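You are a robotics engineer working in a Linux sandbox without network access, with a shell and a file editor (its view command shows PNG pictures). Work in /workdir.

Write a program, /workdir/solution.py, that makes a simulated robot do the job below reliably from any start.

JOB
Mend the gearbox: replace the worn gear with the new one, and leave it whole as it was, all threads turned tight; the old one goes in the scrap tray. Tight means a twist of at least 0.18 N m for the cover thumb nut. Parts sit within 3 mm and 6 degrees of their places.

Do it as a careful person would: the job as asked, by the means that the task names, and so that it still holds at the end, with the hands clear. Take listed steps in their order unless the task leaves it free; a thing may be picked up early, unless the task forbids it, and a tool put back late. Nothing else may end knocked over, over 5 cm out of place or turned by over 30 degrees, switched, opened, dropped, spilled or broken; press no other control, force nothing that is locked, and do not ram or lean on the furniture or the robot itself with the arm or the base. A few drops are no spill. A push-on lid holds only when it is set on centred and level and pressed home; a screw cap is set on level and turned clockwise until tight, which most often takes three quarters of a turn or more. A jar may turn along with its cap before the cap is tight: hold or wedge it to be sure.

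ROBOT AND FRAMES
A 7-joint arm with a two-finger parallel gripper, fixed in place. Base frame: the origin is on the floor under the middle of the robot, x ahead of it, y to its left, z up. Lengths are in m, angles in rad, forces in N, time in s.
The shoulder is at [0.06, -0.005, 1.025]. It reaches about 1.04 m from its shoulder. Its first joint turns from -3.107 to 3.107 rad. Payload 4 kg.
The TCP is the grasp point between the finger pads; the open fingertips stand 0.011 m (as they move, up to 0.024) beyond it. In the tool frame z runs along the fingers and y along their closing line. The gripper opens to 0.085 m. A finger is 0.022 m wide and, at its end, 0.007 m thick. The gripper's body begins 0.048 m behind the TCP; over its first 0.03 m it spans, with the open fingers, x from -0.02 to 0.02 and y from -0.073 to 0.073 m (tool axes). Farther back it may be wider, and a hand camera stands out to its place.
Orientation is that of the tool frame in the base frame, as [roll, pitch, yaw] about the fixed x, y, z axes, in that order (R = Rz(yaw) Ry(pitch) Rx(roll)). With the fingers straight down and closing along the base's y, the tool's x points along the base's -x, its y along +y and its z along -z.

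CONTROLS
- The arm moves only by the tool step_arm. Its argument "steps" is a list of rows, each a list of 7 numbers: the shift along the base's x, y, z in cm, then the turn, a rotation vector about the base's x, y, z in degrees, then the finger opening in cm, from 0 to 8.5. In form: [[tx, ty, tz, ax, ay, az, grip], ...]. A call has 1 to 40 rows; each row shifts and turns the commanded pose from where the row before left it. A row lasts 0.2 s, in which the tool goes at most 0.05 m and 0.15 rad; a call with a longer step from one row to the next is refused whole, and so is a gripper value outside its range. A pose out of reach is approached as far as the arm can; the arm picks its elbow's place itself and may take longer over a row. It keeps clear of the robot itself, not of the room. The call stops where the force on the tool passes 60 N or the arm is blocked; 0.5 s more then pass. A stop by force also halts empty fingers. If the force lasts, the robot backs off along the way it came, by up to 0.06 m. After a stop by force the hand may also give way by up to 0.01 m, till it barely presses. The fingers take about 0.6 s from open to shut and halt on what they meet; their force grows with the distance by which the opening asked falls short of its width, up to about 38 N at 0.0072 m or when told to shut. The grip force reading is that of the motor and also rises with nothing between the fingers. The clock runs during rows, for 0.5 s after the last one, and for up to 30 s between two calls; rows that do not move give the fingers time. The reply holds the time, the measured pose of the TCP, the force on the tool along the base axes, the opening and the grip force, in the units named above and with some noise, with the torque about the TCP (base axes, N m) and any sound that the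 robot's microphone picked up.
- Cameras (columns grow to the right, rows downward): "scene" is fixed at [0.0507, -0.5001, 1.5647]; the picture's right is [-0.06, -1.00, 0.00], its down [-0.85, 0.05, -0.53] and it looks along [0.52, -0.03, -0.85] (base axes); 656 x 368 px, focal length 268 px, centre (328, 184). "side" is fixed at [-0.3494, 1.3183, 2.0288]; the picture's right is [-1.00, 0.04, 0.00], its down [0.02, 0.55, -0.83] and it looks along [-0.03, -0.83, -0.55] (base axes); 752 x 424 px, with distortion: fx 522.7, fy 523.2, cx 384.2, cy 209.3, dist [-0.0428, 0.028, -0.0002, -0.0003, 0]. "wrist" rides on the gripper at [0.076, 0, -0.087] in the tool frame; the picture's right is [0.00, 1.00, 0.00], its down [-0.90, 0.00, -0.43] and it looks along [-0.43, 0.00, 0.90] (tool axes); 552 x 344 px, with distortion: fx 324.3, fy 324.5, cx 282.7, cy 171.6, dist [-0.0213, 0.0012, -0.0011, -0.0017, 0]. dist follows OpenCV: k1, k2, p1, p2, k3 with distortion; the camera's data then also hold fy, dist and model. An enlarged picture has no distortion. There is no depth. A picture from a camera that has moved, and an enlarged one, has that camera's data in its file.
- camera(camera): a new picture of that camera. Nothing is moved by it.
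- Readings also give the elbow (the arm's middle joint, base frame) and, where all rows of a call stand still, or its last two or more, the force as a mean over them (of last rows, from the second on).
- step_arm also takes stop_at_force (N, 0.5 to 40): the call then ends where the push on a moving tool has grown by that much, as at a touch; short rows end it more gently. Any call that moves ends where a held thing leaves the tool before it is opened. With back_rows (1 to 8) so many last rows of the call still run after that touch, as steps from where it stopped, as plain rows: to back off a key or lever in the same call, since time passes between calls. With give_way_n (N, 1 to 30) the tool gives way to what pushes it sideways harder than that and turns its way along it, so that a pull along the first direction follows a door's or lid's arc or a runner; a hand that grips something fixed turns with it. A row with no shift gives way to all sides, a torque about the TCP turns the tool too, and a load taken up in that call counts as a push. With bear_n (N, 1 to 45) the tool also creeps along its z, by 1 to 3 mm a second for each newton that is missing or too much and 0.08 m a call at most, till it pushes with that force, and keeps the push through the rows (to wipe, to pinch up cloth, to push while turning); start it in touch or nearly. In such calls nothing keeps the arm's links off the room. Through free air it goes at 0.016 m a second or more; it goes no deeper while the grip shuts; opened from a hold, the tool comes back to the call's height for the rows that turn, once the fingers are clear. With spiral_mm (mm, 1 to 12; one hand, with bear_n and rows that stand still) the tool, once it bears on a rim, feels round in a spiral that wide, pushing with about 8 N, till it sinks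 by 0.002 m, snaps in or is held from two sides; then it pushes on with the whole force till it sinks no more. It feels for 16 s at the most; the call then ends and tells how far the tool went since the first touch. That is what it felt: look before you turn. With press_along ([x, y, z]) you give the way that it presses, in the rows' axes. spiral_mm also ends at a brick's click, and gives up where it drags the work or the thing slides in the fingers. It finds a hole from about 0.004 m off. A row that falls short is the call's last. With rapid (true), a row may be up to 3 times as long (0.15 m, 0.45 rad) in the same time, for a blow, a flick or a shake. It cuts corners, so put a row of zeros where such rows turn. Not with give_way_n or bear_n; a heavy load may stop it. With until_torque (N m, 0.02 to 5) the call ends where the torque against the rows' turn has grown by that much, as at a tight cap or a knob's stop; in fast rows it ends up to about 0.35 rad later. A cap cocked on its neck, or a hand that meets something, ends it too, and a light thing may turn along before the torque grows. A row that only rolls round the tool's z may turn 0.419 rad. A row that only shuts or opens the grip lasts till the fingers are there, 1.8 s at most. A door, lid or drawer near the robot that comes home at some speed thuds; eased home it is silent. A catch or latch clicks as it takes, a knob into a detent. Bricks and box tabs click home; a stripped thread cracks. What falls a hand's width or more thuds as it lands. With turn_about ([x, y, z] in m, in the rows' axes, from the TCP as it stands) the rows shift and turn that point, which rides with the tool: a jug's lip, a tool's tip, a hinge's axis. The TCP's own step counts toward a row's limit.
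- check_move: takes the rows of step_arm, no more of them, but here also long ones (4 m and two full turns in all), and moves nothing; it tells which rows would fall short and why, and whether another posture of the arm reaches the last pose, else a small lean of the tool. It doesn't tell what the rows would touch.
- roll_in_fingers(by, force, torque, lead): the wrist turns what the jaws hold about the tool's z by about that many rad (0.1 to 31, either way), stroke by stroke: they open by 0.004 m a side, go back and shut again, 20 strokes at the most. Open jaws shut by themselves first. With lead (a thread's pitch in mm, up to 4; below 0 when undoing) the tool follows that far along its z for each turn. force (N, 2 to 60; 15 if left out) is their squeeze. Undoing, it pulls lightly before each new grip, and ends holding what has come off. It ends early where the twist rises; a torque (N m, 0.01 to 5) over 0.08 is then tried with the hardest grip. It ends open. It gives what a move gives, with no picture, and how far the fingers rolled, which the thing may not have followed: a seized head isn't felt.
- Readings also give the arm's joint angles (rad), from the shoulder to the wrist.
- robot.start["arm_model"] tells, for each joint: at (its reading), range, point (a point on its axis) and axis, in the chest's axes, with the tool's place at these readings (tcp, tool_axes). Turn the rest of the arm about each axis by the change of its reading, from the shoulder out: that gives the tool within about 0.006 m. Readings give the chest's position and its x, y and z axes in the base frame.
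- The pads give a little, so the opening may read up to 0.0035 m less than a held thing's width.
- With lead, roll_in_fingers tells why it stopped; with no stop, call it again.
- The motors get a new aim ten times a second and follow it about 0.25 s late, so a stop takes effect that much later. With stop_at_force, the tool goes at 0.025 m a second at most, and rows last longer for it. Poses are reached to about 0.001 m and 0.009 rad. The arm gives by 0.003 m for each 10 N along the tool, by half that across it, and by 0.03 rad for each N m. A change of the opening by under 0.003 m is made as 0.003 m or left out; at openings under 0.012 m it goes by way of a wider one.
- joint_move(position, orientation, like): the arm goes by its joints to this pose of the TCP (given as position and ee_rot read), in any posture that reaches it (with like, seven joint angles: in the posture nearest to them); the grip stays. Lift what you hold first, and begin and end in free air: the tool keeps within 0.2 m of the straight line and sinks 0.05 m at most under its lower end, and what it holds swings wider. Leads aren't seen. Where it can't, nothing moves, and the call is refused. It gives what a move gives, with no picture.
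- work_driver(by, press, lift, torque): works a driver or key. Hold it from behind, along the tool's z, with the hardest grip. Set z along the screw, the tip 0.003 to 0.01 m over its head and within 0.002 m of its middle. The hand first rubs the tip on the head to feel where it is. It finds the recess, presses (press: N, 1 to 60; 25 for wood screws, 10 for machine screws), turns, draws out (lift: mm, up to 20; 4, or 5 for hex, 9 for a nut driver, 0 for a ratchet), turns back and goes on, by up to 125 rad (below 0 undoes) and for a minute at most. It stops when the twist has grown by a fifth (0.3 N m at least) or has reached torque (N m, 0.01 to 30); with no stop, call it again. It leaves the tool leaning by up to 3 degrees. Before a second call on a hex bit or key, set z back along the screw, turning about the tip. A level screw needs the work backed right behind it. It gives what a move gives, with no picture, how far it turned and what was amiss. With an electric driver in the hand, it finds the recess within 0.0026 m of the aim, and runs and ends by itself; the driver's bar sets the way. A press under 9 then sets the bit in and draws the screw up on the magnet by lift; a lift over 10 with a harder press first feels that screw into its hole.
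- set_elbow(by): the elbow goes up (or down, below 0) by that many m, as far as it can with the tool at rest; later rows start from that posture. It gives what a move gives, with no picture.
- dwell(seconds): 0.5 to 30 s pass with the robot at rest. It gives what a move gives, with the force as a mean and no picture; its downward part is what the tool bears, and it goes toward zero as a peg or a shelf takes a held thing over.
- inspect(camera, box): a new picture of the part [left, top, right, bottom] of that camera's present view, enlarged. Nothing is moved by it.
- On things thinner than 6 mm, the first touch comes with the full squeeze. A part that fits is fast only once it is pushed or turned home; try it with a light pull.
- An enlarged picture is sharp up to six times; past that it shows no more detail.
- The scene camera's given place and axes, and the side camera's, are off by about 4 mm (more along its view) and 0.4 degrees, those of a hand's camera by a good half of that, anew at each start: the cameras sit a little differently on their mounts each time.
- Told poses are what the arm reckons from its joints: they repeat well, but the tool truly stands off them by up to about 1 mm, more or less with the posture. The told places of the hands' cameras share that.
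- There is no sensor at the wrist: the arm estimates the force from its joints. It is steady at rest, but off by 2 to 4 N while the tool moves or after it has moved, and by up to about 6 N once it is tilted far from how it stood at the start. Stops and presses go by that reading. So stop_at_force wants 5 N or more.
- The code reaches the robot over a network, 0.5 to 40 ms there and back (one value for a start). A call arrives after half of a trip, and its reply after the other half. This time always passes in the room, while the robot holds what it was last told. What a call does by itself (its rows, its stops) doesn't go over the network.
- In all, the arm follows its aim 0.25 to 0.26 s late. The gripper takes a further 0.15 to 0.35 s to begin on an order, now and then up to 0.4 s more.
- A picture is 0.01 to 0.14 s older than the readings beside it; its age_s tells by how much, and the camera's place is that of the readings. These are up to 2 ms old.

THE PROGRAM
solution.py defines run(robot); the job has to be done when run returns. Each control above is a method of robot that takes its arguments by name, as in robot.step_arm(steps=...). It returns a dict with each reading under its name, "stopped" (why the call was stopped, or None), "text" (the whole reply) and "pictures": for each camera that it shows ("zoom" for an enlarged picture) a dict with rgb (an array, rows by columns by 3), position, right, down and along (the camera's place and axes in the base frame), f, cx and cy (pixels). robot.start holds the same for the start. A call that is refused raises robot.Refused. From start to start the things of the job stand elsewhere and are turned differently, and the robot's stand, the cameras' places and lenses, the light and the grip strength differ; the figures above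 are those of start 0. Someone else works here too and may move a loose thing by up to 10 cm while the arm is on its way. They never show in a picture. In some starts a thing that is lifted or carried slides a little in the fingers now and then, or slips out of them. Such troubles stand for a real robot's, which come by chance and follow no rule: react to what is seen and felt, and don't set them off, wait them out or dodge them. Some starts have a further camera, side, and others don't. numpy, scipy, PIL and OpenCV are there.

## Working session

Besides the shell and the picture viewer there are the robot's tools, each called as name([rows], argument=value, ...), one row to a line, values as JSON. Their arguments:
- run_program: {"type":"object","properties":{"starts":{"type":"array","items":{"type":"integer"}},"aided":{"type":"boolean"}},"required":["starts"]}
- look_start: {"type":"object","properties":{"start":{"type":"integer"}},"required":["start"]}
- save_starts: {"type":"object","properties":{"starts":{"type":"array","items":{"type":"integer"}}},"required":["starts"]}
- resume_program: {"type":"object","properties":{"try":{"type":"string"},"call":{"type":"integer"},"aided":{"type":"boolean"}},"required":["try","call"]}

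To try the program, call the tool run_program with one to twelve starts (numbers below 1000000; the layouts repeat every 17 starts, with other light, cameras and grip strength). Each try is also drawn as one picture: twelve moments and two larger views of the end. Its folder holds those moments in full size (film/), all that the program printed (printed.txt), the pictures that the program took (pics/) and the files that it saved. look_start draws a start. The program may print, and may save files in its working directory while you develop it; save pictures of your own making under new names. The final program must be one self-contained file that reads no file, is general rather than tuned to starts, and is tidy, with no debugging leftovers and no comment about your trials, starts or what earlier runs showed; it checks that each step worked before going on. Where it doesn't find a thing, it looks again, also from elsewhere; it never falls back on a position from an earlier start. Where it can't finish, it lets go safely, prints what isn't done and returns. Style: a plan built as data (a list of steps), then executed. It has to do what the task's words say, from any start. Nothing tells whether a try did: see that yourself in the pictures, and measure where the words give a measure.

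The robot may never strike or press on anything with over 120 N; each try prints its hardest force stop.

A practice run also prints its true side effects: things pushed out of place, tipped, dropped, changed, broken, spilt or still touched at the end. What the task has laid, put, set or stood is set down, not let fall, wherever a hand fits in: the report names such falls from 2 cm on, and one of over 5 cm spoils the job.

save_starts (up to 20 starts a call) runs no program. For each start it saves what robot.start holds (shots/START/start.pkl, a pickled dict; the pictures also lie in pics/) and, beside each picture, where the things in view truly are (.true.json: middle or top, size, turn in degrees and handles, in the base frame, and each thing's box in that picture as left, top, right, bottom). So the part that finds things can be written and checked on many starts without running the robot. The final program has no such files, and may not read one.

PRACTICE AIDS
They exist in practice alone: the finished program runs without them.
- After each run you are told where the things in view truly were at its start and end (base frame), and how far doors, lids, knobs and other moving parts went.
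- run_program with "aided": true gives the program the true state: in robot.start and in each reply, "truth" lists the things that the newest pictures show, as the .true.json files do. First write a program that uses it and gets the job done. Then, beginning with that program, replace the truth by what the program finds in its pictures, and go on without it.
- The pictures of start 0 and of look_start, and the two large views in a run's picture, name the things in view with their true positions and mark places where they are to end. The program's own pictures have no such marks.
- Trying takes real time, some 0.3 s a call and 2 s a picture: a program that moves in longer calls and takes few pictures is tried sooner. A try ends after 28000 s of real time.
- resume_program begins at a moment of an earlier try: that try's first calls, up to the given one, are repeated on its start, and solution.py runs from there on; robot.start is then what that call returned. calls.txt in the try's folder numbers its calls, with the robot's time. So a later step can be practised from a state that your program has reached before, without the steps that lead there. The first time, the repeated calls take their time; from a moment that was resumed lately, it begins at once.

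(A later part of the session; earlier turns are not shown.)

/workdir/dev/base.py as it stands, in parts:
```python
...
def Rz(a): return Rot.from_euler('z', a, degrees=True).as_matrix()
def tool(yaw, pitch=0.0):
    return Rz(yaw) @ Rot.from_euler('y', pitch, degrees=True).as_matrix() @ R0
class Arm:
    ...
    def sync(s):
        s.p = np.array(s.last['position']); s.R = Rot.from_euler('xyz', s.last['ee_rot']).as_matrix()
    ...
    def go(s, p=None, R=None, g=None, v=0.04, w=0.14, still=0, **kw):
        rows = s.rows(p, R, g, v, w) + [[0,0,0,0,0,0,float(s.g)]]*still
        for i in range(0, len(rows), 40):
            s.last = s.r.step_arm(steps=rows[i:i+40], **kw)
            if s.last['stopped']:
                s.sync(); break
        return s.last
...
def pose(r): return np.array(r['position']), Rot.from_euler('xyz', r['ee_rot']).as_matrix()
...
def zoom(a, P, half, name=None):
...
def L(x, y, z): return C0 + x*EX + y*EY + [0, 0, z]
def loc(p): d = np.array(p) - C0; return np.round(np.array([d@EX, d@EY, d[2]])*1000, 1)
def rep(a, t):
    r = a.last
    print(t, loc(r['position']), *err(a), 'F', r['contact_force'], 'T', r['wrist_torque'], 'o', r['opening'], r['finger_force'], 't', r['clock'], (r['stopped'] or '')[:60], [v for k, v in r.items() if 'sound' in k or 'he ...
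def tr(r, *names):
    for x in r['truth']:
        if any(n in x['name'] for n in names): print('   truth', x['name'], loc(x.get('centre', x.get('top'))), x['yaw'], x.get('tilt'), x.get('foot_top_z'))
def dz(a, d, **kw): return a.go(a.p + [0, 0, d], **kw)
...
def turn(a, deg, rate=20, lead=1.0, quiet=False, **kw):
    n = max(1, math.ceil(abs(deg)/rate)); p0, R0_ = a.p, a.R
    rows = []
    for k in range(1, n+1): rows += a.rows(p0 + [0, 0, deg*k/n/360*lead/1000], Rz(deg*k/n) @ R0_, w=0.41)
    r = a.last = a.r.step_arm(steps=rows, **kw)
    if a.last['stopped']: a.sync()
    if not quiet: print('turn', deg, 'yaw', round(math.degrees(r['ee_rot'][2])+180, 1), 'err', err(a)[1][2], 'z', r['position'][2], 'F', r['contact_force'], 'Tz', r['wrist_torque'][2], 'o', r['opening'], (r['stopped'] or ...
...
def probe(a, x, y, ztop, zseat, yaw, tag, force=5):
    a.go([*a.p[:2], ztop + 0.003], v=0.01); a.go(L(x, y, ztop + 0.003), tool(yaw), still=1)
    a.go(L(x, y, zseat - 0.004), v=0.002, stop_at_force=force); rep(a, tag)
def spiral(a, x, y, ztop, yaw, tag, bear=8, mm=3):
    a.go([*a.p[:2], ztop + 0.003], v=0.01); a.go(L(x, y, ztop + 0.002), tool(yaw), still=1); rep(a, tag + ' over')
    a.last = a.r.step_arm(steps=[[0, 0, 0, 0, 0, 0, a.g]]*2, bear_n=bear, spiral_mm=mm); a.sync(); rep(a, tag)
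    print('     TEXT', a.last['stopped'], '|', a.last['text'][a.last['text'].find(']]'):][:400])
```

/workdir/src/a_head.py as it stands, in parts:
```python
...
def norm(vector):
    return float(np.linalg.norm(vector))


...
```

```bash
cd /workdir; cut -c1-420 runs/016_start0/printed.txt
```

```text
new 0.003 0 over [  1.6  -0.4 925. ] [0.2 0.1 0. ] [0.14 0.06 0.13] F [1.4, -2.3, 4.5] T [0.28, 0.3, 0.12] o 0.0198 37.3 t 489.8  []
new 0.003 0 [ -0.6  -0.4 897.7] [0. 0. 0.] [0. 0. 0.] F [1.3, -0.7, 5.3] T [0.14, 0.09, 0.24] o 0.0198 37.8 t 495.3 stopped in row 2: it sank and bears again, or is held from t []
     TEXT stopped in row 2: it sank and bears again, or is held from two sides; the commanded pose is now the measured one | ]]
stopped in row 2: it sank and bears again, or is held from two sides; the commanded pose is now the measured one
   truth ice cream churn [ -1.2  -0.7 827. ] -135.0 0 [0.748, 0.906]
   truth new gear [  0.2  -0.7 874. ] -135.0 0 [0.862, 0.886]
new 0 0.0015 over [ -1.    1.3 924.6] [ 0.  -0.3 -0.4] [0.2 0.1 0.2] F [-1.2, -1.6, 1.7] T [0.13, -0.12, 0.03] o 0.0198 38.4 t 497.4  []
new 0 0.0015 [ -0.9   0.2 897.7] [0. 0. 0.] [0. 0. 0.] F [1.8, -1.7, 5.3] T [0.31, 0.06, 0.03] o 0.0198 37.7 t 501.3 stopped in row 2: it sank and bears again, or is held from t []
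     TEXT stopped in row 2: it sank and bears again, or is held from two sides; the commanded pose is now the measured one | ]]
stopped in row 2: it sank and bears again, or is held from two sides; the commanded pose is now the measured one
   truth ice cream churn [ -1.2  -0.7 827. ] -135.0 0 [0.748, 0.906]
   truth new gear [ -0.5   0.1 874. ] -135.0 0 [0.862, 0.886]
new -0.001 -0.001 over [ -1.6  -1.9 925.2] [-0.7 -0.1  0.2] [ 0.1 -0.   0.2] F [3.9, -1.2, 0.6] T [0.41, 0.6, -0.16] o 0.0198 37.5 t 503.4  []
new -0.001 -0.001 [ -1.3  -0.2 897.5] [0. 0. 0.] [0. 0. 0.] F [1.8, -0.9, 3.3] T [0.09, 0.42, -0.17] o 0.0198 38.0 t 511.5 stopped in row 2: it sank and bears again, or is held from t []
     TEXT stopped in row 2: it sank and bears again, or is held from two sides; the commanded pose is now the measured one | ]]
stopped in row 2: it sank and bears again, or is held from two sides; the commanded pose is now the measured one
   truth ice cream churn [ -1.2  -0.7 827. ] -135.0 0 [0.748, 0.906]
   truth new gear [ -1.2  -0.7 874. ] -135.0 0 [0.862, 0.886]
new 0 0 over [ -1.   -0.2 924.6] [ 0.1 -0.3 -0.4] [0.29 0.21 0.14] F [3.0, -0.5, 2.8] T [0.15, 0.34, -0.12] o 0.0198 37.4 t 513.7  []
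new 0 0 [ -1.3  -0.9 897.5] [0. 0. 0.] [0. 0. 0.] F [1.6, -1.5, 5.4] T [0.2, 0.36, -0.1] o 0.0198 37.4 t 520.9 stopped in row 2: it sank and bears again, or is held from t []
     TEXT stopped in row 2: it sank and bears again, or is held from two sides; the commanded pose is now the measured one | ]]
stopped in row 2: it sank and bears again, or is held from two sides; the commanded pose is now the measured one
   truth ice cream churn [ -1.2  -0.7 827. ] -135.0 0 [0.748, 0.906]
   truth new gear [ -1.2  -0.7 874. ] -135.0 0 [0.862, 0.886]
   truth ice cream churn [ -1.2  -0.7 827. ] -135.0 0 [0.748, 0.906]
   truth new gear [ -1.2  -0.7 874. ] -135.0 0 [0.862, 0.886]
green [  -1.  -155.6  792.9] [0.3 0.1 0.4] [-0.   -0.21  0.14] F [-0.2, 0.8, 3.0] T [-0.07, -0.06, -0.18] o 0.0179 38.3 t 531.8  []
green dyaw 15 over [ 50.3  -0.7 934.2] [ 0.2 -0.3  0.2] [ 0.48  0.14 -0.  ] F [-0.9, 0.0, 0.9] T [0.08, -0.08, -0.22] o 0.0179 37.5 t 541.9  []
green dyaw 15 [ 50.4  -0.7 912.9] [0. 0. 0.] [0. 0. 0.] F [0.2, 5.1, 11.9] T [0.28, 0.26, -0.26] o 0.0179 38.3 t 560.2  []
     TEXT None | ]]
   truth ice cream churn [  0.2  -0.7 827. ] -135.0 0 [0.748, 0.906]
   truth new gear [  0.2  -0.7 874. ] -135.0 2 [0.861, 0.888]
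   truth green double gear [ 49.7  -0.7 884. ] -121.0 2 [0.867, 0.9]
green dyaw 0 over [ 49.9  -0.8 929.1] [ 0.4  0.1 -4.9] [-0.04  0.22  1.06] F [1.6, 3.0, 3.5] T [0.32, 0.36, -0.18] o 0.0179 37.5 t 562.5  []
green dyaw 0 [ 49.5  -1.9 906.7] [0. 0. 0.] [0. 0. 0.] F [0.3, 2.0, 5.2] T [-0.16, 0.04, -0.08] o 0.0179 38.0 t 571.9 stopped in row 2: it sank and bears again, or is held from t []
     TEXT stopped in row 2: it sank and bears again, or is held from two sides; the commanded pose is now the measured one | ]]
stopped in row 2: it sank and bears again, or is held from two sides; the commanded pose is now the measured one
   truth ice cream churn [  0.2  -0.7 827. ] -136.0 0 [0.748, 0.906]
   truth new gear [ -0.5  -1.4 874. ] -135.0 0 [0.862, 0.886]
   truth green double gear [ 50.4  -1.4 878. ] -135.0 0 [0.862, 0.894]
   truth new gear [ -0.5  -1.4 874. ] -135.0 0 [0.862, 0.886]
   truth green double gear [ 50.4  -1.4 877. ] -135.0 0 [0.862, 0.893]
pinion [-190.3   57.6  805.4] [ 0.6  0.1 -0.6] [0. 0. 0.] F [1.8, -1.4, 4.0] T [0.2, 0.3, -0.36] o 0.016 37.7 t 581.0  []
pinion dyaw 15 over [ 28.9  35.1 947.1] [ 0.3  0.1 -0.9] [-0.15  0.18 -0.19] F [1.2, -0.9, 4.1] T [0.09, 0.35, -0.07] o 0.016 37.5 t 587.2  []
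pinion dyaw 15 [ 30.6  33.9 926.5] [0. 0. 0.] [0. 0. 0.] F [-1.1, -1.1, 5.0] T [0.06, -0.19, 0.09] o 0.016 37.9 t 591.8 stopped in row 2: it sank and bears again, or is held from t []
     TEXT stopped in row 2: it sank and bears again, or is held from two sides; the commanded pose is now the measured one | ]]
stopped in row 2: it sank and bears again, or is held from two sides; the commanded pose is now the measured one
   truth ice cream churn [  0.2  -0.7 827. ] -136.0 0 [0.748, 0.906]
   truth new gear [ -0.5  -1.4 874. ] -135.0 0 [0.862, 0.886]
   truth green double gear [ 50.4  -1.4 878. ] -135.0 2 [0.861, 0.894]
   truth brass drive pinion [ 30.6  34.  904. ] -120.0 1 [0.869, 0.939]
pinion dyaw 0 over [ 29.4  35.1 947.8] [ 0.  -0.2 -0.2] [ 0.23 -0.04  0.09] F [1.7, -1.1, 1.7] T [0.13, 0.38, -0.07] o 0.016 38.0 t 594.0  []
pinion dyaw 0 [ 29.8  33.  919.1] [0. 0. 0.] [0. 0. 0.] F [1.7, -2.0, 5.2] T [0.33, 0.2, 0.03] o 0.016 37.8 t 599.5 stopped in row 2: it sank and bears again, or is held from t []
     TEXT stopped in row 2: it sank and bears again, or is held from two sides; the commanded pose is now the measured one | ]]
stopped in row 2: it sank and bears again, or is held from two sides; the commanded pose is now the measured one
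   truth ice cream churn [  0.2  -0.7 827. ] -136.0 0 [0.748, 0.906]
   truth new gear [ -0.5  -1.4 874. ] -135.0 0 [0.862, 0.886]
   truth green double gear [ 50.4  -1.4 877. ] -135.0 0 [0.862, 0.893]
   truth brass drive pinion [ 29.9  33.3 897. ] -135.0 1 [0.862, 0.932]
   truth new gear [ -0.5  -1.4 874. ] -135.0 0 [0.862, 0.886]
   truth green double gear [ 50.4  -1.4 877. ] -135.0 0 [0.862, 0.893]
   truth brass drive pinion [ 29.9  33.3 897. ] -134.0 0 [0.862, 0.931]
cover [280.8 -79.4 795.8] [ 0.1 -0.5 -0.2] [ 0.11 -0.23  0.05] F [1.9, -0.4, 5.1] T [0.12, 0.57, 0.0] o 0.0141 37.5 t 608.9  []
   truth brass drive pinion [ 29.9  33.3 897. ] -134.0 0 [0.862, 0.931]
   truth clear gear cover [  1.6  -3.5 957. ] -135.0 2 [0.942, 0.972]
   truth cover thumb nut [-139.8 -129.3  756. ] 94.0 0 [0.748, 0.764]
   truth cover thumb nut [140.2 -99.6 756. ] 0.0 0 [0.748, 0.764]
cover over [-14.8 -13.2 951.2] [ 0.3  0.1 -0.8] [ 0.2  -0.14  0.05] F [3.1, -1.9, 2.8] T [0.11, 0.43, -0.03] o 0.0141 37.9 t 614.6  []
cover [-14.2 -15.4 928.8] [0. 0. 0.] [0. 0. 0.] F [11.0, 1.8, 7.9] T [0.21, 0.22, -0.09] o 0.0141 37.5 t 633.0  []
     TEXT None | ]]
   truth ice cream churn [ -1.2  -2.1 827. ] -135.0 0 [0.748, 0.907]
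   truth brass drive pinion [ 29.2  32.6 897. ] -133.0 0 [0.862, 0.932]
   truth clear gear cover [  3.1  -6.3 908. ] -134.0 0 [0.896, 0.919]
```

```bash
cd /workdir; tail -2 runs/016_start0/calls.txt; cat dev/base.py > solution.py; cat >> solution.py <<'E'
def run(robot):
    a = Arm(robot); a.g = 0
    a.go(g=2.6, still=2); dz(a, 0.05); tr(zoom(a, L(0.0, 0.0, 0.9), 0.06, 'cover_on'), 'gear cover', 'cream churn')
    a.go(L(0.1402, -0.0996, 0.98), tool(90), g=4.0); a.go(L(0.1402, -0.0996, 0.80), tool(0)); a.go(L(0.1402, -0.0996, 0.777), v=0.01, still=1); a.go(g=0); rep(a, 'nut')
    a.go([*a.p[:2], 0.96]); a.go(L(0.0335, -0.0565, 0.96), tool(135)); a.go(R=tool(270))
    print(a.last["joints allow a turn about the tool's z of"])
    tr(zoom(a, a.p - [0, 0, 0.02], 0.03, 'nut_hand'), 'nut', 'cream churn')
    for dx in (0.003, 0.0015, 0):
        probe(a, 0.0335 + dx, -0.0565, 0.936, 0.930, 270, f'nut {dx}')
        tr(zoom(a, a.p - [0, 0, 0.02], 0.03, f'nut_{dx}'), 'nut', 'cream churn')
    for k in range(7):
        turn(a, -45); tr(zoom(a, a.p - [0, 0, 0.02], 0.03), 'nut') if k in (0, 3, 6) else 0
    for k in range(4):
        a.go(g=3.4); turn(a, 315, lead=0); a.go(g=0); turn(a, -315, until_torque=0.12)
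        tr(zoom(a, a.p - [0, 0, 0.02], 0.03, f'nut_s{k}'), 'nut', 'cream churn')
E
```

```text
400 633.0 s step_arm
401 633.0 s inspect
```

resume_program(try="016_start0", call=401, aided=true)

```text
start 0: the program ran to its end; ended at 701 s after 53 calls; force stops 0; side effects: icream nut1 is still touched; picture: runs/017_start0/film.png
truly, at the start (base frame, m): ice cream churn middle [0.46, -0.477, 0.827], turned -135.0 degrees; new gear middle [0.595, -0.229, 0.764], turned -134.0 degrees; green double gear middle [0.424, -0.512, 0.877], turned -135.0 degrees; brass drive pinion middle [0.464, -0.522, 0.897], turned -135.0 degrees; clear gear cover middle [0.455, -0.476, 0.907], turned -135.0 degrees; orange spacer collar middle [0.464, -0.521, 0.907], turned -135.0 degrees; red churn crank middle [0.488, -0.497, 0.934], turned -135.0 degrees; cover thumb nut middle [0.495, -0.424, 0.909], turned -135.0 degrees; cover thumb nut middle [0.397, -0.462, 0.909], turned -135.0 degrees; black crank cap middle [0.464, -0.521, 0.933], turned -135.0 degrees; worn gear middle [0.46, -0.477, 0.874], turned -135.0 degrees; icream scrap top [0.199, -0.637, 0.752], turned -142.0 degrees; blue spares tray middle [0.602, -0.236, 0.756], turned -134.0 degrees
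truly, at the end (base frame, m): ice cream churn middle [0.458, -0.476, 0.827], turned -135.0 degrees; new gear middle [0.458, -0.477, 0.874], turned -134.0 degrees; green double gear middle [0.423, -0.512, 0.877], turned -137.0 degrees; brass drive pinion middle [0.462, -0.522, 0.897], turned -129.0 degrees; clear gear cover middle [0.453, -0.476, 0.907], turned -135.0 degrees; orange spacer collar middle [0.314, -0.566, 0.754], turned -131.0 degrees; red churn crank middle [0.555, -0.332, 0.769], turned -46.0 degrees; cover thumb nut middle [0.467, -0.287, 0.756], turned 94.0 degrees; cover thumb nut middle [0.396, -0.462, 0.912], turned 102.0 degrees; black crank cap middle [0.358, -0.608, 0.756], turned -134.0 degrees; worn gear middle [0.676, -0.31, 0.76], turned -134.0 degrees; icream scrap top [0.199, -0.637, 0.752], turned -142.0 degrees; scrap tray middle [0.199, -0.637, 0.756], turned -142.0 degrees; churn leaflet middle [0.658, -0.674, 0.881], turned -135.0 degrees; blue spares tray middle [0.602, -0.236, 0.756], turned -134.0 degrees
 -137.0 0 [0.906, 0.922]
turn -45 yaw 179.8 err -0.41 z 0.9291 F [6.8, -3.5, -0.8] Tz 0.08 o 0.0269  []
turn -45 yaw 134.7 err -0.5 z 0.929 F [4.2, -6.0, -2.9] Tz 0.01 o 0.0269  []
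turn -45 yaw 89.9 err -0.31 z 0.929 F [2.6, -3.5, -2.8] Tz -0.2 o 0.0269  []
   truth cover thumb nut [-139.8 -129.3  756. ] 94.0 0 [0.748, 0.764]
   truth cover thumb nut [ 34.2 -55.8 913. ] 88.0 0 [0.905, 0.921]
turn -45 yaw 44.7 err -0.46 z 0.9288 F [0.4, -4.1, -3.5] Tz 0.03 o 0.0269  []
turn -45 yaw 359.7 err -0.5 z 0.9288 F [-3.1, 1.0, -0.7] Tz -0.04 o 0.0269  []
turn -45 yaw 314.6 err -0.6 z 0.9287 F [-4.1, 2.7, 0.0] Tz -0.01 o 0.0269  []
   truth cover thumb nut [-139.8 -129.3  756. ] 94.0 0 [0.748, 0.764]
   truth cover thumb nut [ 34.2 -55.8 913. ] -48.0 0 [0.905, 0.921]
turn 315 yaw 270.1 err -0.06 z 0.9289 F [0.8, -1.1, 4.8] Tz -0.23 o 0.0346  []
turn -315 yaw 244.1 err 0.0 z 0.9292 F [1.3, 1.5, 2.1] Tz -0.08 o 0.0269 stopped in row 3: the torque grew by the amount asked; the commanded p []
   truth ice cream churn [  0.2  -2.1 827. ] -135.0 0 [0.748, 0.906]
   truth cover thumb nut [-139.8 -129.3  756. ] 94.0 0 [0.748, 0.764]
   truth cover thumb nut [ 34.2 -55.8 913. ] -74.0 0 [0.905, 0.921]
turn 315 yaw 344.5 err 145.38 z 0.9291 F [0.3, -3.0, 3.1] Tz -0.16 o 0.0346  []
turn -315 yaw 320.8 err 0.0 z 0.9294 F [1.2, 0.6, 4.5] Tz -0.09 o 0.025 stopped in row 2: the torque grew by the amount asked; the commanded p []
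   truth ice cream churn [  0.2  -2.1 827. ] -135.0 0 [0.748, 0.906]
   truth cover thumb nut [-139.8 -129.3  756. ] 94.0 0 [0.748, 0.764]
   truth cover thumb nut [ 34.2 -55.8 913. ] -106.0 0 [0.905, 0.921]
turn 315 yaw 345.1 err 69.29 z 0.9285 F [0.7, 0.1, 2.2] Tz -0.01 o 0.0339  []
turn -315 yaw 324.9 err 0.0 z 0.9289 F [1.8, -1.0, 0.8] Tz -0.21 o 0.0269 stopped in row 2: the torque grew by the amount asked; the commanded p []
   truth ice cream churn [  0.2  -2.1 827. ] -135.0 0 [0.748, 0.906]
   truth cover thumb nut [-139.8 -129.3  756. ] 94.0 0 [0.748, 0.764]
   truth cover thumb nut [ 34.2 -55.8 913. ] -126.0 0 [0.905, 0.921]
turn 315 yaw 345.0 err 65.11 z 0.9287 F [2.5, -1.9, 4.3] Tz -0.07 o 0.0336  []
turn -315 yaw 213.4 err 0.0 z 0.9285 F [2.0, -0.5, 4.3] Tz 0.02 o 0.025 stopped in row 8: the torque grew by the amount asked; the commanded p []
   truth ice cream churn [  0.2  -2.1 827. ] -135.0 0 [0.748, 0.906]
   truth cover thumb nut [-139.8 -129.3  756. ] 94.0 0 [0.748, 0.764]
   truth cover thumb nut [ 34.2 -55.8 912. ] 102.0 0 [0.904, 0.92]
```

```bash
cd /workdir; cut -c1-220 runs/017_start0/printed.txt | grep -v "756. \]"
```

```text
   truth ice cream churn [ -0.5  -1.4 827. ] -135.0 0 [0.748, 0.906]
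   truth clear gear cover [  3.8  -5.6 907. ] -136.0 0 [0.896, 0.919]
nut [ 142.9 -101.6  771.6] [-3.4 -0.5 -5.4] [0.37 0.25 0.78] F [1.4, -2.5, 3.1] T [0.23, 0.18, -0.07] o 0.0269 37.4 t 643.4  []
[6.109, -1.047]
   truth ice cream churn [ -0.5  -1.4 827. ] -135.0 0 [0.748, 0.906]
   truth cover thumb nut [ 39.1 -56.5 939. ] -91.0 1 [0.931, 0.947]
nut 0.003 [ 39.  -58.6 930.1] [0. 0. 0.] [0. 0. 0.] F [2.4, -0.7, 4.6] T [0.18, 0.45, -0.1] o 0.0269 37.4 t 656.3 stopped in row 4: the force on the tool changed by as much a []
   truth ice cream churn [ -0.5  -1.4 827. ] -135.0 0 [0.748, 0.906]
   truth cover thumb nut [ 40.5 -56.5 914. ] -91.0 1 [0.906, 0.923]
nut 0.0015 [ 35.  -56.5 930. ] [0. 0. 0.] [0. 0. 0.] F [0.3, 0.4, 5.3] T [0.06, 0.02, -0.17] o 0.0269 37.7 t 660.0 stopped in row 7: the force on the tool changed by as much a []
   truth ice cream churn [ -0.5  -1.4 827. ] -135.0 0 [0.748, 0.906]
   truth cover thumb nut [ 37.  -54.4 915. ] -91.0 1 [0.906, 0.923]
nut 0 [ 33.4 -56.  930. ] [0. 0. 0.] [0. 0. 0.] F [0.1, -1.7, 4.1] T [0.24, -0.09, -0.03] o 0.0269 38.1 t 663.8 stopped in row 7: the force on the tool changed by as much a []
   truth ice cream churn [ -0.5  -1.4 827. ] -135.0 0 [0.748, 0.906]
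   truth cover thumb nut [ 35.6 -54.4 914. ] -91.0 0 [0.906, 0.923]
turn -45 yaw 224.8 err -0.38 z 0.9292 F [3.7, 1.6, 2.2] Tz -0.03 o 0.0269  []
   truth cover thumb nut [ 34.2 -55.8 914. ] -137.0 0 [0.906, 0.922]
turn -45 yaw 179.8 err -0.41 z 0.9291 F [6.8, -3.5, -0.8] Tz 0.08 o 0.0269  []
turn -45 yaw 134.7 err -0.5 z 0.929 F [4.2, -6.0, -2.9] Tz 0.01 o 0.0269  []
turn -45 yaw 89.9 err -0.31 z 0.929 F [2.6, -3.5, -2.8] Tz -0.2 o 0.0269  []
   truth cover thumb nut [ 34.2 -55.8 913. ] 88.0 0 [0.905, 0.921]
turn -45 yaw 44.7 err -0.46 z 0.9288 F [0.4, -4.1, -3.5] Tz 0.03 o 0.0269  []
turn -45 yaw 359.7 err -0.5 z 0.9288 F [-3.1, 1.0, -0.7] Tz -0.04 o 0.0269  []
turn -45 yaw 314.6 err -0.6 z 0.9287 F [-4.1, 2.7, 0.0] Tz -0.01 o 0.0269  []
   truth cover thumb nut [ 34.2 -55.8 913. ] -48.0 0 [0.905, 0.921]
turn 315 yaw 270.1 err -0.06 z 0.9289 F [0.8, -1.1, 4.8] Tz -0.23 o 0.0346  []
turn -315 yaw 244.1 err 0.0 z 0.9292 F [1.3, 1.5, 2.1] Tz -0.08 o 0.0269 stopped in row 3: the torque grew by the amount asked; the commanded p []
   truth ice cream churn [  0.2  -2.1 827. ] -135.0 0 [0.748, 0.906]
   truth cover thumb nut [ 34.2 -55.8 913. ] -74.0 0 [0.905, 0.921]
turn 315 yaw 344.5 err 145.38 z 0.9291 F [0.3, -3.0, 3.1] Tz -0.16 o 0.0346  []
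turn -315 yaw 320.8 err 0.0 z 0.9294 F [1.2, 0.6, 4.5] Tz -0.09 o 0.025 stopped in row 2: the torque grew by the amount asked; the commanded p []
   truth ice cream churn [  0.2  -2.1 827. ] -135.0 0 [0.748, 0.906]
   truth cover thumb nut [ 34.2 -55.8 913. ] -106.0 0 [0.905, 0.921]
turn 315 yaw 345.1 err 69.29 z 0.9285 F [0.7, 0.1, 2.2] Tz -0.01 o 0.0339  []
turn -315 yaw 324.9 err 0.0 z 0.9289 F [1.8, -1.0, 0.8] Tz -0.21 o 0.0269 stopped in row 2: the torque grew by the amount asked; the commanded p []
   truth ice cream churn [  0.2  -2.1 827. ] -135.0 0 [0.748, 0.906]
   truth cover thumb nut [ 34.2 -55.8 913. ] -126.0 0 [0.905, 0.921]
turn 315 yaw 345.0 err 65.11 z 0.9287 F [2.5, -1.9, 4.3] Tz -0.07 o 0.0336  []
turn -315 yaw 213.4 err 0.0 z 0.9285 F [2.0, -0.5, 4.3] Tz 0.02 o 0.025 stopped in row 8: the torque grew by the amount asked; the commanded p []
   truth ice cream churn [  0.2  -2.1 827. ] -135.0 0 [0.748, 0.906]
   truth cover thumb nut [ 34.2 -55.8 912. ] 102.0 0 [0.904, 0.92]
```

```bash
cd /workdir; cat dev/base.py > solution.py; cat >> solution.py <<'E'
def fix(a):
    a.go(still=1); p, R = pose(a.last)
    if np.linalg.norm(p - a.p) > 0.0012:
        t, Rt = a.p, a.R; a.sync(); a.go(t, Rt, still=1)
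def where(a, name, P, near=None):
    r = zoom(a, P, 0.05); tr(r, name, 'cream churn')
    l = [x for x in r['truth'] if name in x['name']]
    x = min(l, key=lambda x: np.linalg.norm(np.array(x['centre']) - P))
    return np.array(x['centre']), x['yaw']
def twist(a):
    t1 = a.r.dwell(seconds=0.5)['wrist_torque'][2]; a.go(g=3.4, still=1); t0 = a.last['wrist_torque'][2]
    print('   twist', round(t1 - t0, 2), t1, t0)
def nut(a, x, y, yaw, sx, sy):
    a.go(L(x, y, 0.98), tool(100), g=4.0); a.go(L(x, y, 0.80), tool(yaw)); fix(a); a.go(L(x, y, 0.777), v=0.01, still=1); a.go(g=0); rep(a, 'nut')
    a.go([*a.p[:2], 0.96]); a.go(L(sx, sy, 0.96), tool(135)); a.go(R=tool(280))
    probe(a, sx, sy, 0.936, 0.930, 280, f'nut on')
    where(a, 'nut', a.p - [0, 0, 0.02])
    for k in range(5):
        turn(a, -315); a.go(g=3.4)
        if sx < 0: dz(a, 0.018)
        turn(a, 315, lead=0, quiet=True)
        if sx < 0: dz(a, -0.018)
        a.go(g=0)
    where(a, 'nut', a.p - [0, 0, 0.02])
def run(robot):
    a = Arm(robot); a.g = 0
    a.go(g=2.6, still=2); dz(a, 0.05); fix(a)
    nut(a, 0.1402, -0.0996, 0, 0.0342, -0.0558)
    for k in range(30):
        turn(a, -10, rate=5)
        if k % 3 == 2: where(a, 'nut', a.p - [0, 0, 0.02])
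    twist(a)
    a.go([*a.p[:2], 0.98]); a.go(R=tool(100))
    P, _ = where(a, 'cream churn', L(0, 0, 0.85)); s = P + Rz(_) @ [-0.0615, -0.012, 0]; s = loc(s)/1000
    nut(a, -0.1398, -0.1293, 250, s[0], s[1])
    a.go(g=3.4); turn(a, -100, lead=0)
    r = a.last = robot.roll_in_fingers(by=8, torque=0.3, lead=1.0); a.sync(); print(r['text']); a.g = r['opening']*100
    where(a, 'nut', a.p - [0, 0, 0.02])
    a.go([*a.p[:2], 0.98]); a.go(R=tool(100))
    P, pyaw = where(a, 'pinion', L(0.03, 0.035, 0.9)); px, py, _ = loc(P)/1000
    a.go(L(0.1655, -0.04, 0.98), tool(45), g=4.5); a.go(L(0.1655, -0.04, 0.80)); fix(a); a.go(L(0.1655, -0.04, 0.774), v=0.01, still=1); a.go(g=0); rep(a, 'collar')
    a.go([*a.p[:2], 0.98]); a.go(L(px, py, 0.98))
    for dx in (0.002, 0.001):
        probe(a, px + dx, py, 0.945, 0.927, 45, f'collar {dx}'); where(a, 'collar', a.p - [0, 0, 0.02])
    if a.p[2] > 0.93: spiral(a, px + 0.001, py, a.p[2], 45, 'collar')
    a.go(g=4.5, still=2); a.go([*a.p[:2], 0.98]); where(a, 'collar', L(0.03, 0.035, 0.9))
    a.go(L(-0.1703, 0, 0.98), tool(135), g=4.0); a.go(L(-0.1703, 0, 0.80)); fix(a); a.go(L(-0.1703, 0, 0.7735), v=0.01, still=1); a.go(g=0); rep(a, 'crank')
    a.go([*a.p[:2], 0.985]); a.go(L(px, py, 0.985), tool(45))
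    _, pyaw = where(a, 'pinion', L(0.03, 0.035, 0.92)); zoom(a, a.p - [0, 0, 0.02], 0.04, 'crank_hand'); where(a, 'crank', a.p)
    for dx, dyaw in ((0.001, 0), (0, 8), (0, 4), (0, 0)):
        probe(a, px + dx, py, 0.957, 0.9385, pyaw + 181 + dyaw, f'crank {dx} {dyaw}'); where(a, 'crank', a.p); where(a, 'pinion', a.p)
    if a.p[2] > 0.942: spiral(a, px, py, a.p[2], pyaw + 181, 'crank')
    a.go(R=tool(45)); where(a, 'crank', a.p)
    a.go(g=4.0, still=2); a.go([*a.p[:2], 0.99]); tr(zoom(a, L(0.03, 0.035, 0.92), 0.04, 'crank_on'), 'crank', 'pinion')
    a.go(L(0.165, 0.0203, 0.99)); a.go(L(0.165, 0.0203, 0.80)); fix(a); a.go(L(0.165, 0.0203, 0.7745), v=0.01, still=1); a.go(g=0); rep(a, 'cap')
    a.go([*a.p[:2], 0.99]); a.go(L(px, py, 0.99))
    for dx in (0.001, 0):
        probe(a, px + dx - 0.0005, py, 0.958, 0.951, 45, f'cap {dx}'); where(a, 'cap', a.p - [0, 0, 0.02])
    if a.p[2] > 0.954: spiral(a, px, py, a.p[2], 45, 'cap')
    a.go(a.p - [0, 0, 0.012], v=0.002, stop_at_force=15); rep(a, 'press'); where(a, 'cap', a.p - [0, 0, 0.02])
    a.go(g=4.0, still=2); a.go([*a.p[:2], 1.0]); tr(zoom(a, L(0.0, 0.0, 0.9), 0.07, 'done'), '')
E
```

```text
(no output)
```

resume_program(try="016_start0", call=401, aided=true)

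```text
start 0: the program ran to its end; ended at 951 s after 213 calls; force stops 0; side effects: none; picture: runs/018_start0/film.png
truly, at the start (base frame, m): ice cream churn middle [0.46, -0.477, 0.827], turned -135.0 degrees; new gear middle [0.595, -0.229, 0.764], turned -134.0 degrees; green double gear middle [0.424, -0.512, 0.877], turned -135.0 degrees; brass drive pinion middle [0.464, -0.522, 0.897], turned -135.0 degrees; clear gear cover middle [0.455, -0.476, 0.907], turned -135.0 degrees; orange spacer collar middle [0.464, -0.521, 0.907], turned -135.0 degrees; red churn crank middle [0.488, -0.497, 0.934], turned -135.0 degrees; cover thumb nut middle [0.495, -0.424, 0.909], turned -135.0 degrees; cover thumb nut middle [0.397, -0.462, 0.909], turned -135.0 degrees; black crank cap middle [0.464, -0.521, 0.933], turned -135.0 degrees; worn gear middle [0.46, -0.477, 0.874], turned -135.0 degrees; icream scrap top [0.199, -0.637, 0.752], turned -142.0 degrees; blue spares tray middle [0.602, -0.236, 0.756], turned -134.0 degrees
truly, at the end (base frame, m): ice cream churn middle [0.46, -0.454, 0.827], turned -119.0 degrees; new gear middle [0.46, -0.454, 0.874], turned -121.0 degrees; green double gear middle [0.435, -0.497, 0.877], turned -112.0 degrees; brass drive pinion middle [0.476, -0.496, 0.897], turned -134.0 degrees; clear gear cover middle [0.454, -0.454, 0.907], turned -119.0 degrees; orange spacer collar middle [0.476, -0.496, 0.907], turned -132.0 degrees; red churn crank middle [0.501, -0.471, 0.932], turned -134.0 degrees; cover thumb nut middle [0.453, -0.32, 0.756], turned -133.0 degrees; cover thumb nut middle [0.396, -0.457, 0.909], turned -40.0 degrees; black crank cap middle [0.477, -0.495, 0.934], turned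 -134.0 degrees; worn gear middle [0.676, -0.31, 0.76], turned -134.0 degrees; icream scrap top [0.199, -0.637, 0.752], turned -142.0 degrees; churn leaflet middle [0.658, -0.674, 0.881], turned -135.0 degrees; blue spares tray middle [0.602, -0.236, 0.756], turned -134.0 degrees; scrap tray middle [0.199, -0.637, 0.756], turned -142.0 degrees
se is now the measured one
   truth ice cream churn [-16.7 -16.2 827. ] -119.0 0 [0.748, 0.906]
   truth red churn crank [-29.5  26.2 935. ] -135.0 1 [0.913, 0.958]
   truth black crank cap [164.3  20.6 756. ] -134.0 0 [0.748, 0.764]
   truth brass drive pinion [  1.6  24.8 897. ] -134.0 2 [0.862, 0.932]
   truth red churn crank [-33.   24.1 932. ] -134.0 6 [0.906, 0.959]
   truth black crank cap [164.3  20.6 756. ] -134.0 0 [0.748, 0.764]
cap [165.1  20.1 774.3] [-0.2  0.1 -0.2] [ 0.07 -0.11  0.01] F [0.5, 0.3, 2.9] T [-0.15, 0.14, -0.03] o 0.0208 38.2 t 934.5  []
cap 0.001 [  2.9  25.8 952.3] [0. 0. 0.] [0. 0. 0.] F [-1.5, -0.9, 4.0] T [0.16, -0.17, -0.04] o 0.0208 38.2 t 942.2 stopped in row 8: the force on the tool changed by as much a []
   truth ice cream churn [-16.7 -16.2 827. ] -119.0 0 [0.748, 0.906]
   truth black crank cap [  1.6  26.2 934. ] -134.0 0 [0.926, 0.942]
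cap 0 [  1.8  25.7 952.4] [0. 0. 0.] [0. 0. 0.] F [2.3, -0.8, 5.3] T [0.4, 0.25, -0.07] o 0.0208 37.9 t 946.2 stopped in row 8: the force on the tool changed by as much a []
   truth ice cream churn [-16.7 -16.2 827. ] -119.0 0 [0.748, 0.906]
   truth black crank cap [  0.9  25.5 934. ] -134.0 0 [0.926, 0.942]
press [  2.7  25.7 951.7] [-0.6 -0.7 11.3] [-0.73 -0.24  0.  ] F [-0.3, -0.6, 19.1] T [0.28, 0.14, -0.05] o 0.0208 37.5 t 948.2  []
   truth ice cream churn [-16.7 -16.2 827. ] -119.0 0 [0.748, 0.906]
   truth black crank cap [  1.6  26.2 933. ] -134.0 1 [0.925, 0.942]
   truth ice cream churn [-16.7 -16.2 827. ] -119.0 0 [0.748, 0.906]
   truth new gear [-16.7 -16.2 874. ] -121.0 0 [0.862, 0.886]
   truth green double gear [ 31.3  -3.5 877. ] -112.0 0 [0.862, 0.893]
   truth brass drive pinion [  1.6  24.8 897. ] -134.0 2 [0.862, 0.932]
   truth clear gear cover [-12.5 -20.4 907. ] -119.0 0 [0.896, 0.919]
   truth orange spacer collar [  1.6  24.8 907. ] -132.0 0 [0.901, 0.913]
   truth red churn crank [-33.7  24.8 932. ] -134.0 7 [0.906, 0.959]
   truth cover thumb nut [-106.5 -115.9  756. ] -133.0 180 [0.748, 0.764]
   truth cover thumb nut [ 30.6 -59.3 909. ] -40.0 0 [0.901, 0.917]
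   truth black crank cap [  0.2  24.8 934. ] -134.0 2 [0.925, 0.942]
   truth worn gear [-271.3   34.7  760. ] -134.0 0 [0.748, 0.772]
   truth icream scrap [297.2 -71.4 752. ] -142.0 None None
   truth churn leaflet [ -1.2 279.4 881. ] -135.0 0 [0.748, 1.013]
   truth blue spares tray [-271.3  -69.9  756. ] -134.0 0 [0.748, 0.764]
   truth scrap tray [297.2 -71.4 756. ] -142.0 0 [0.748, 0.764]
```

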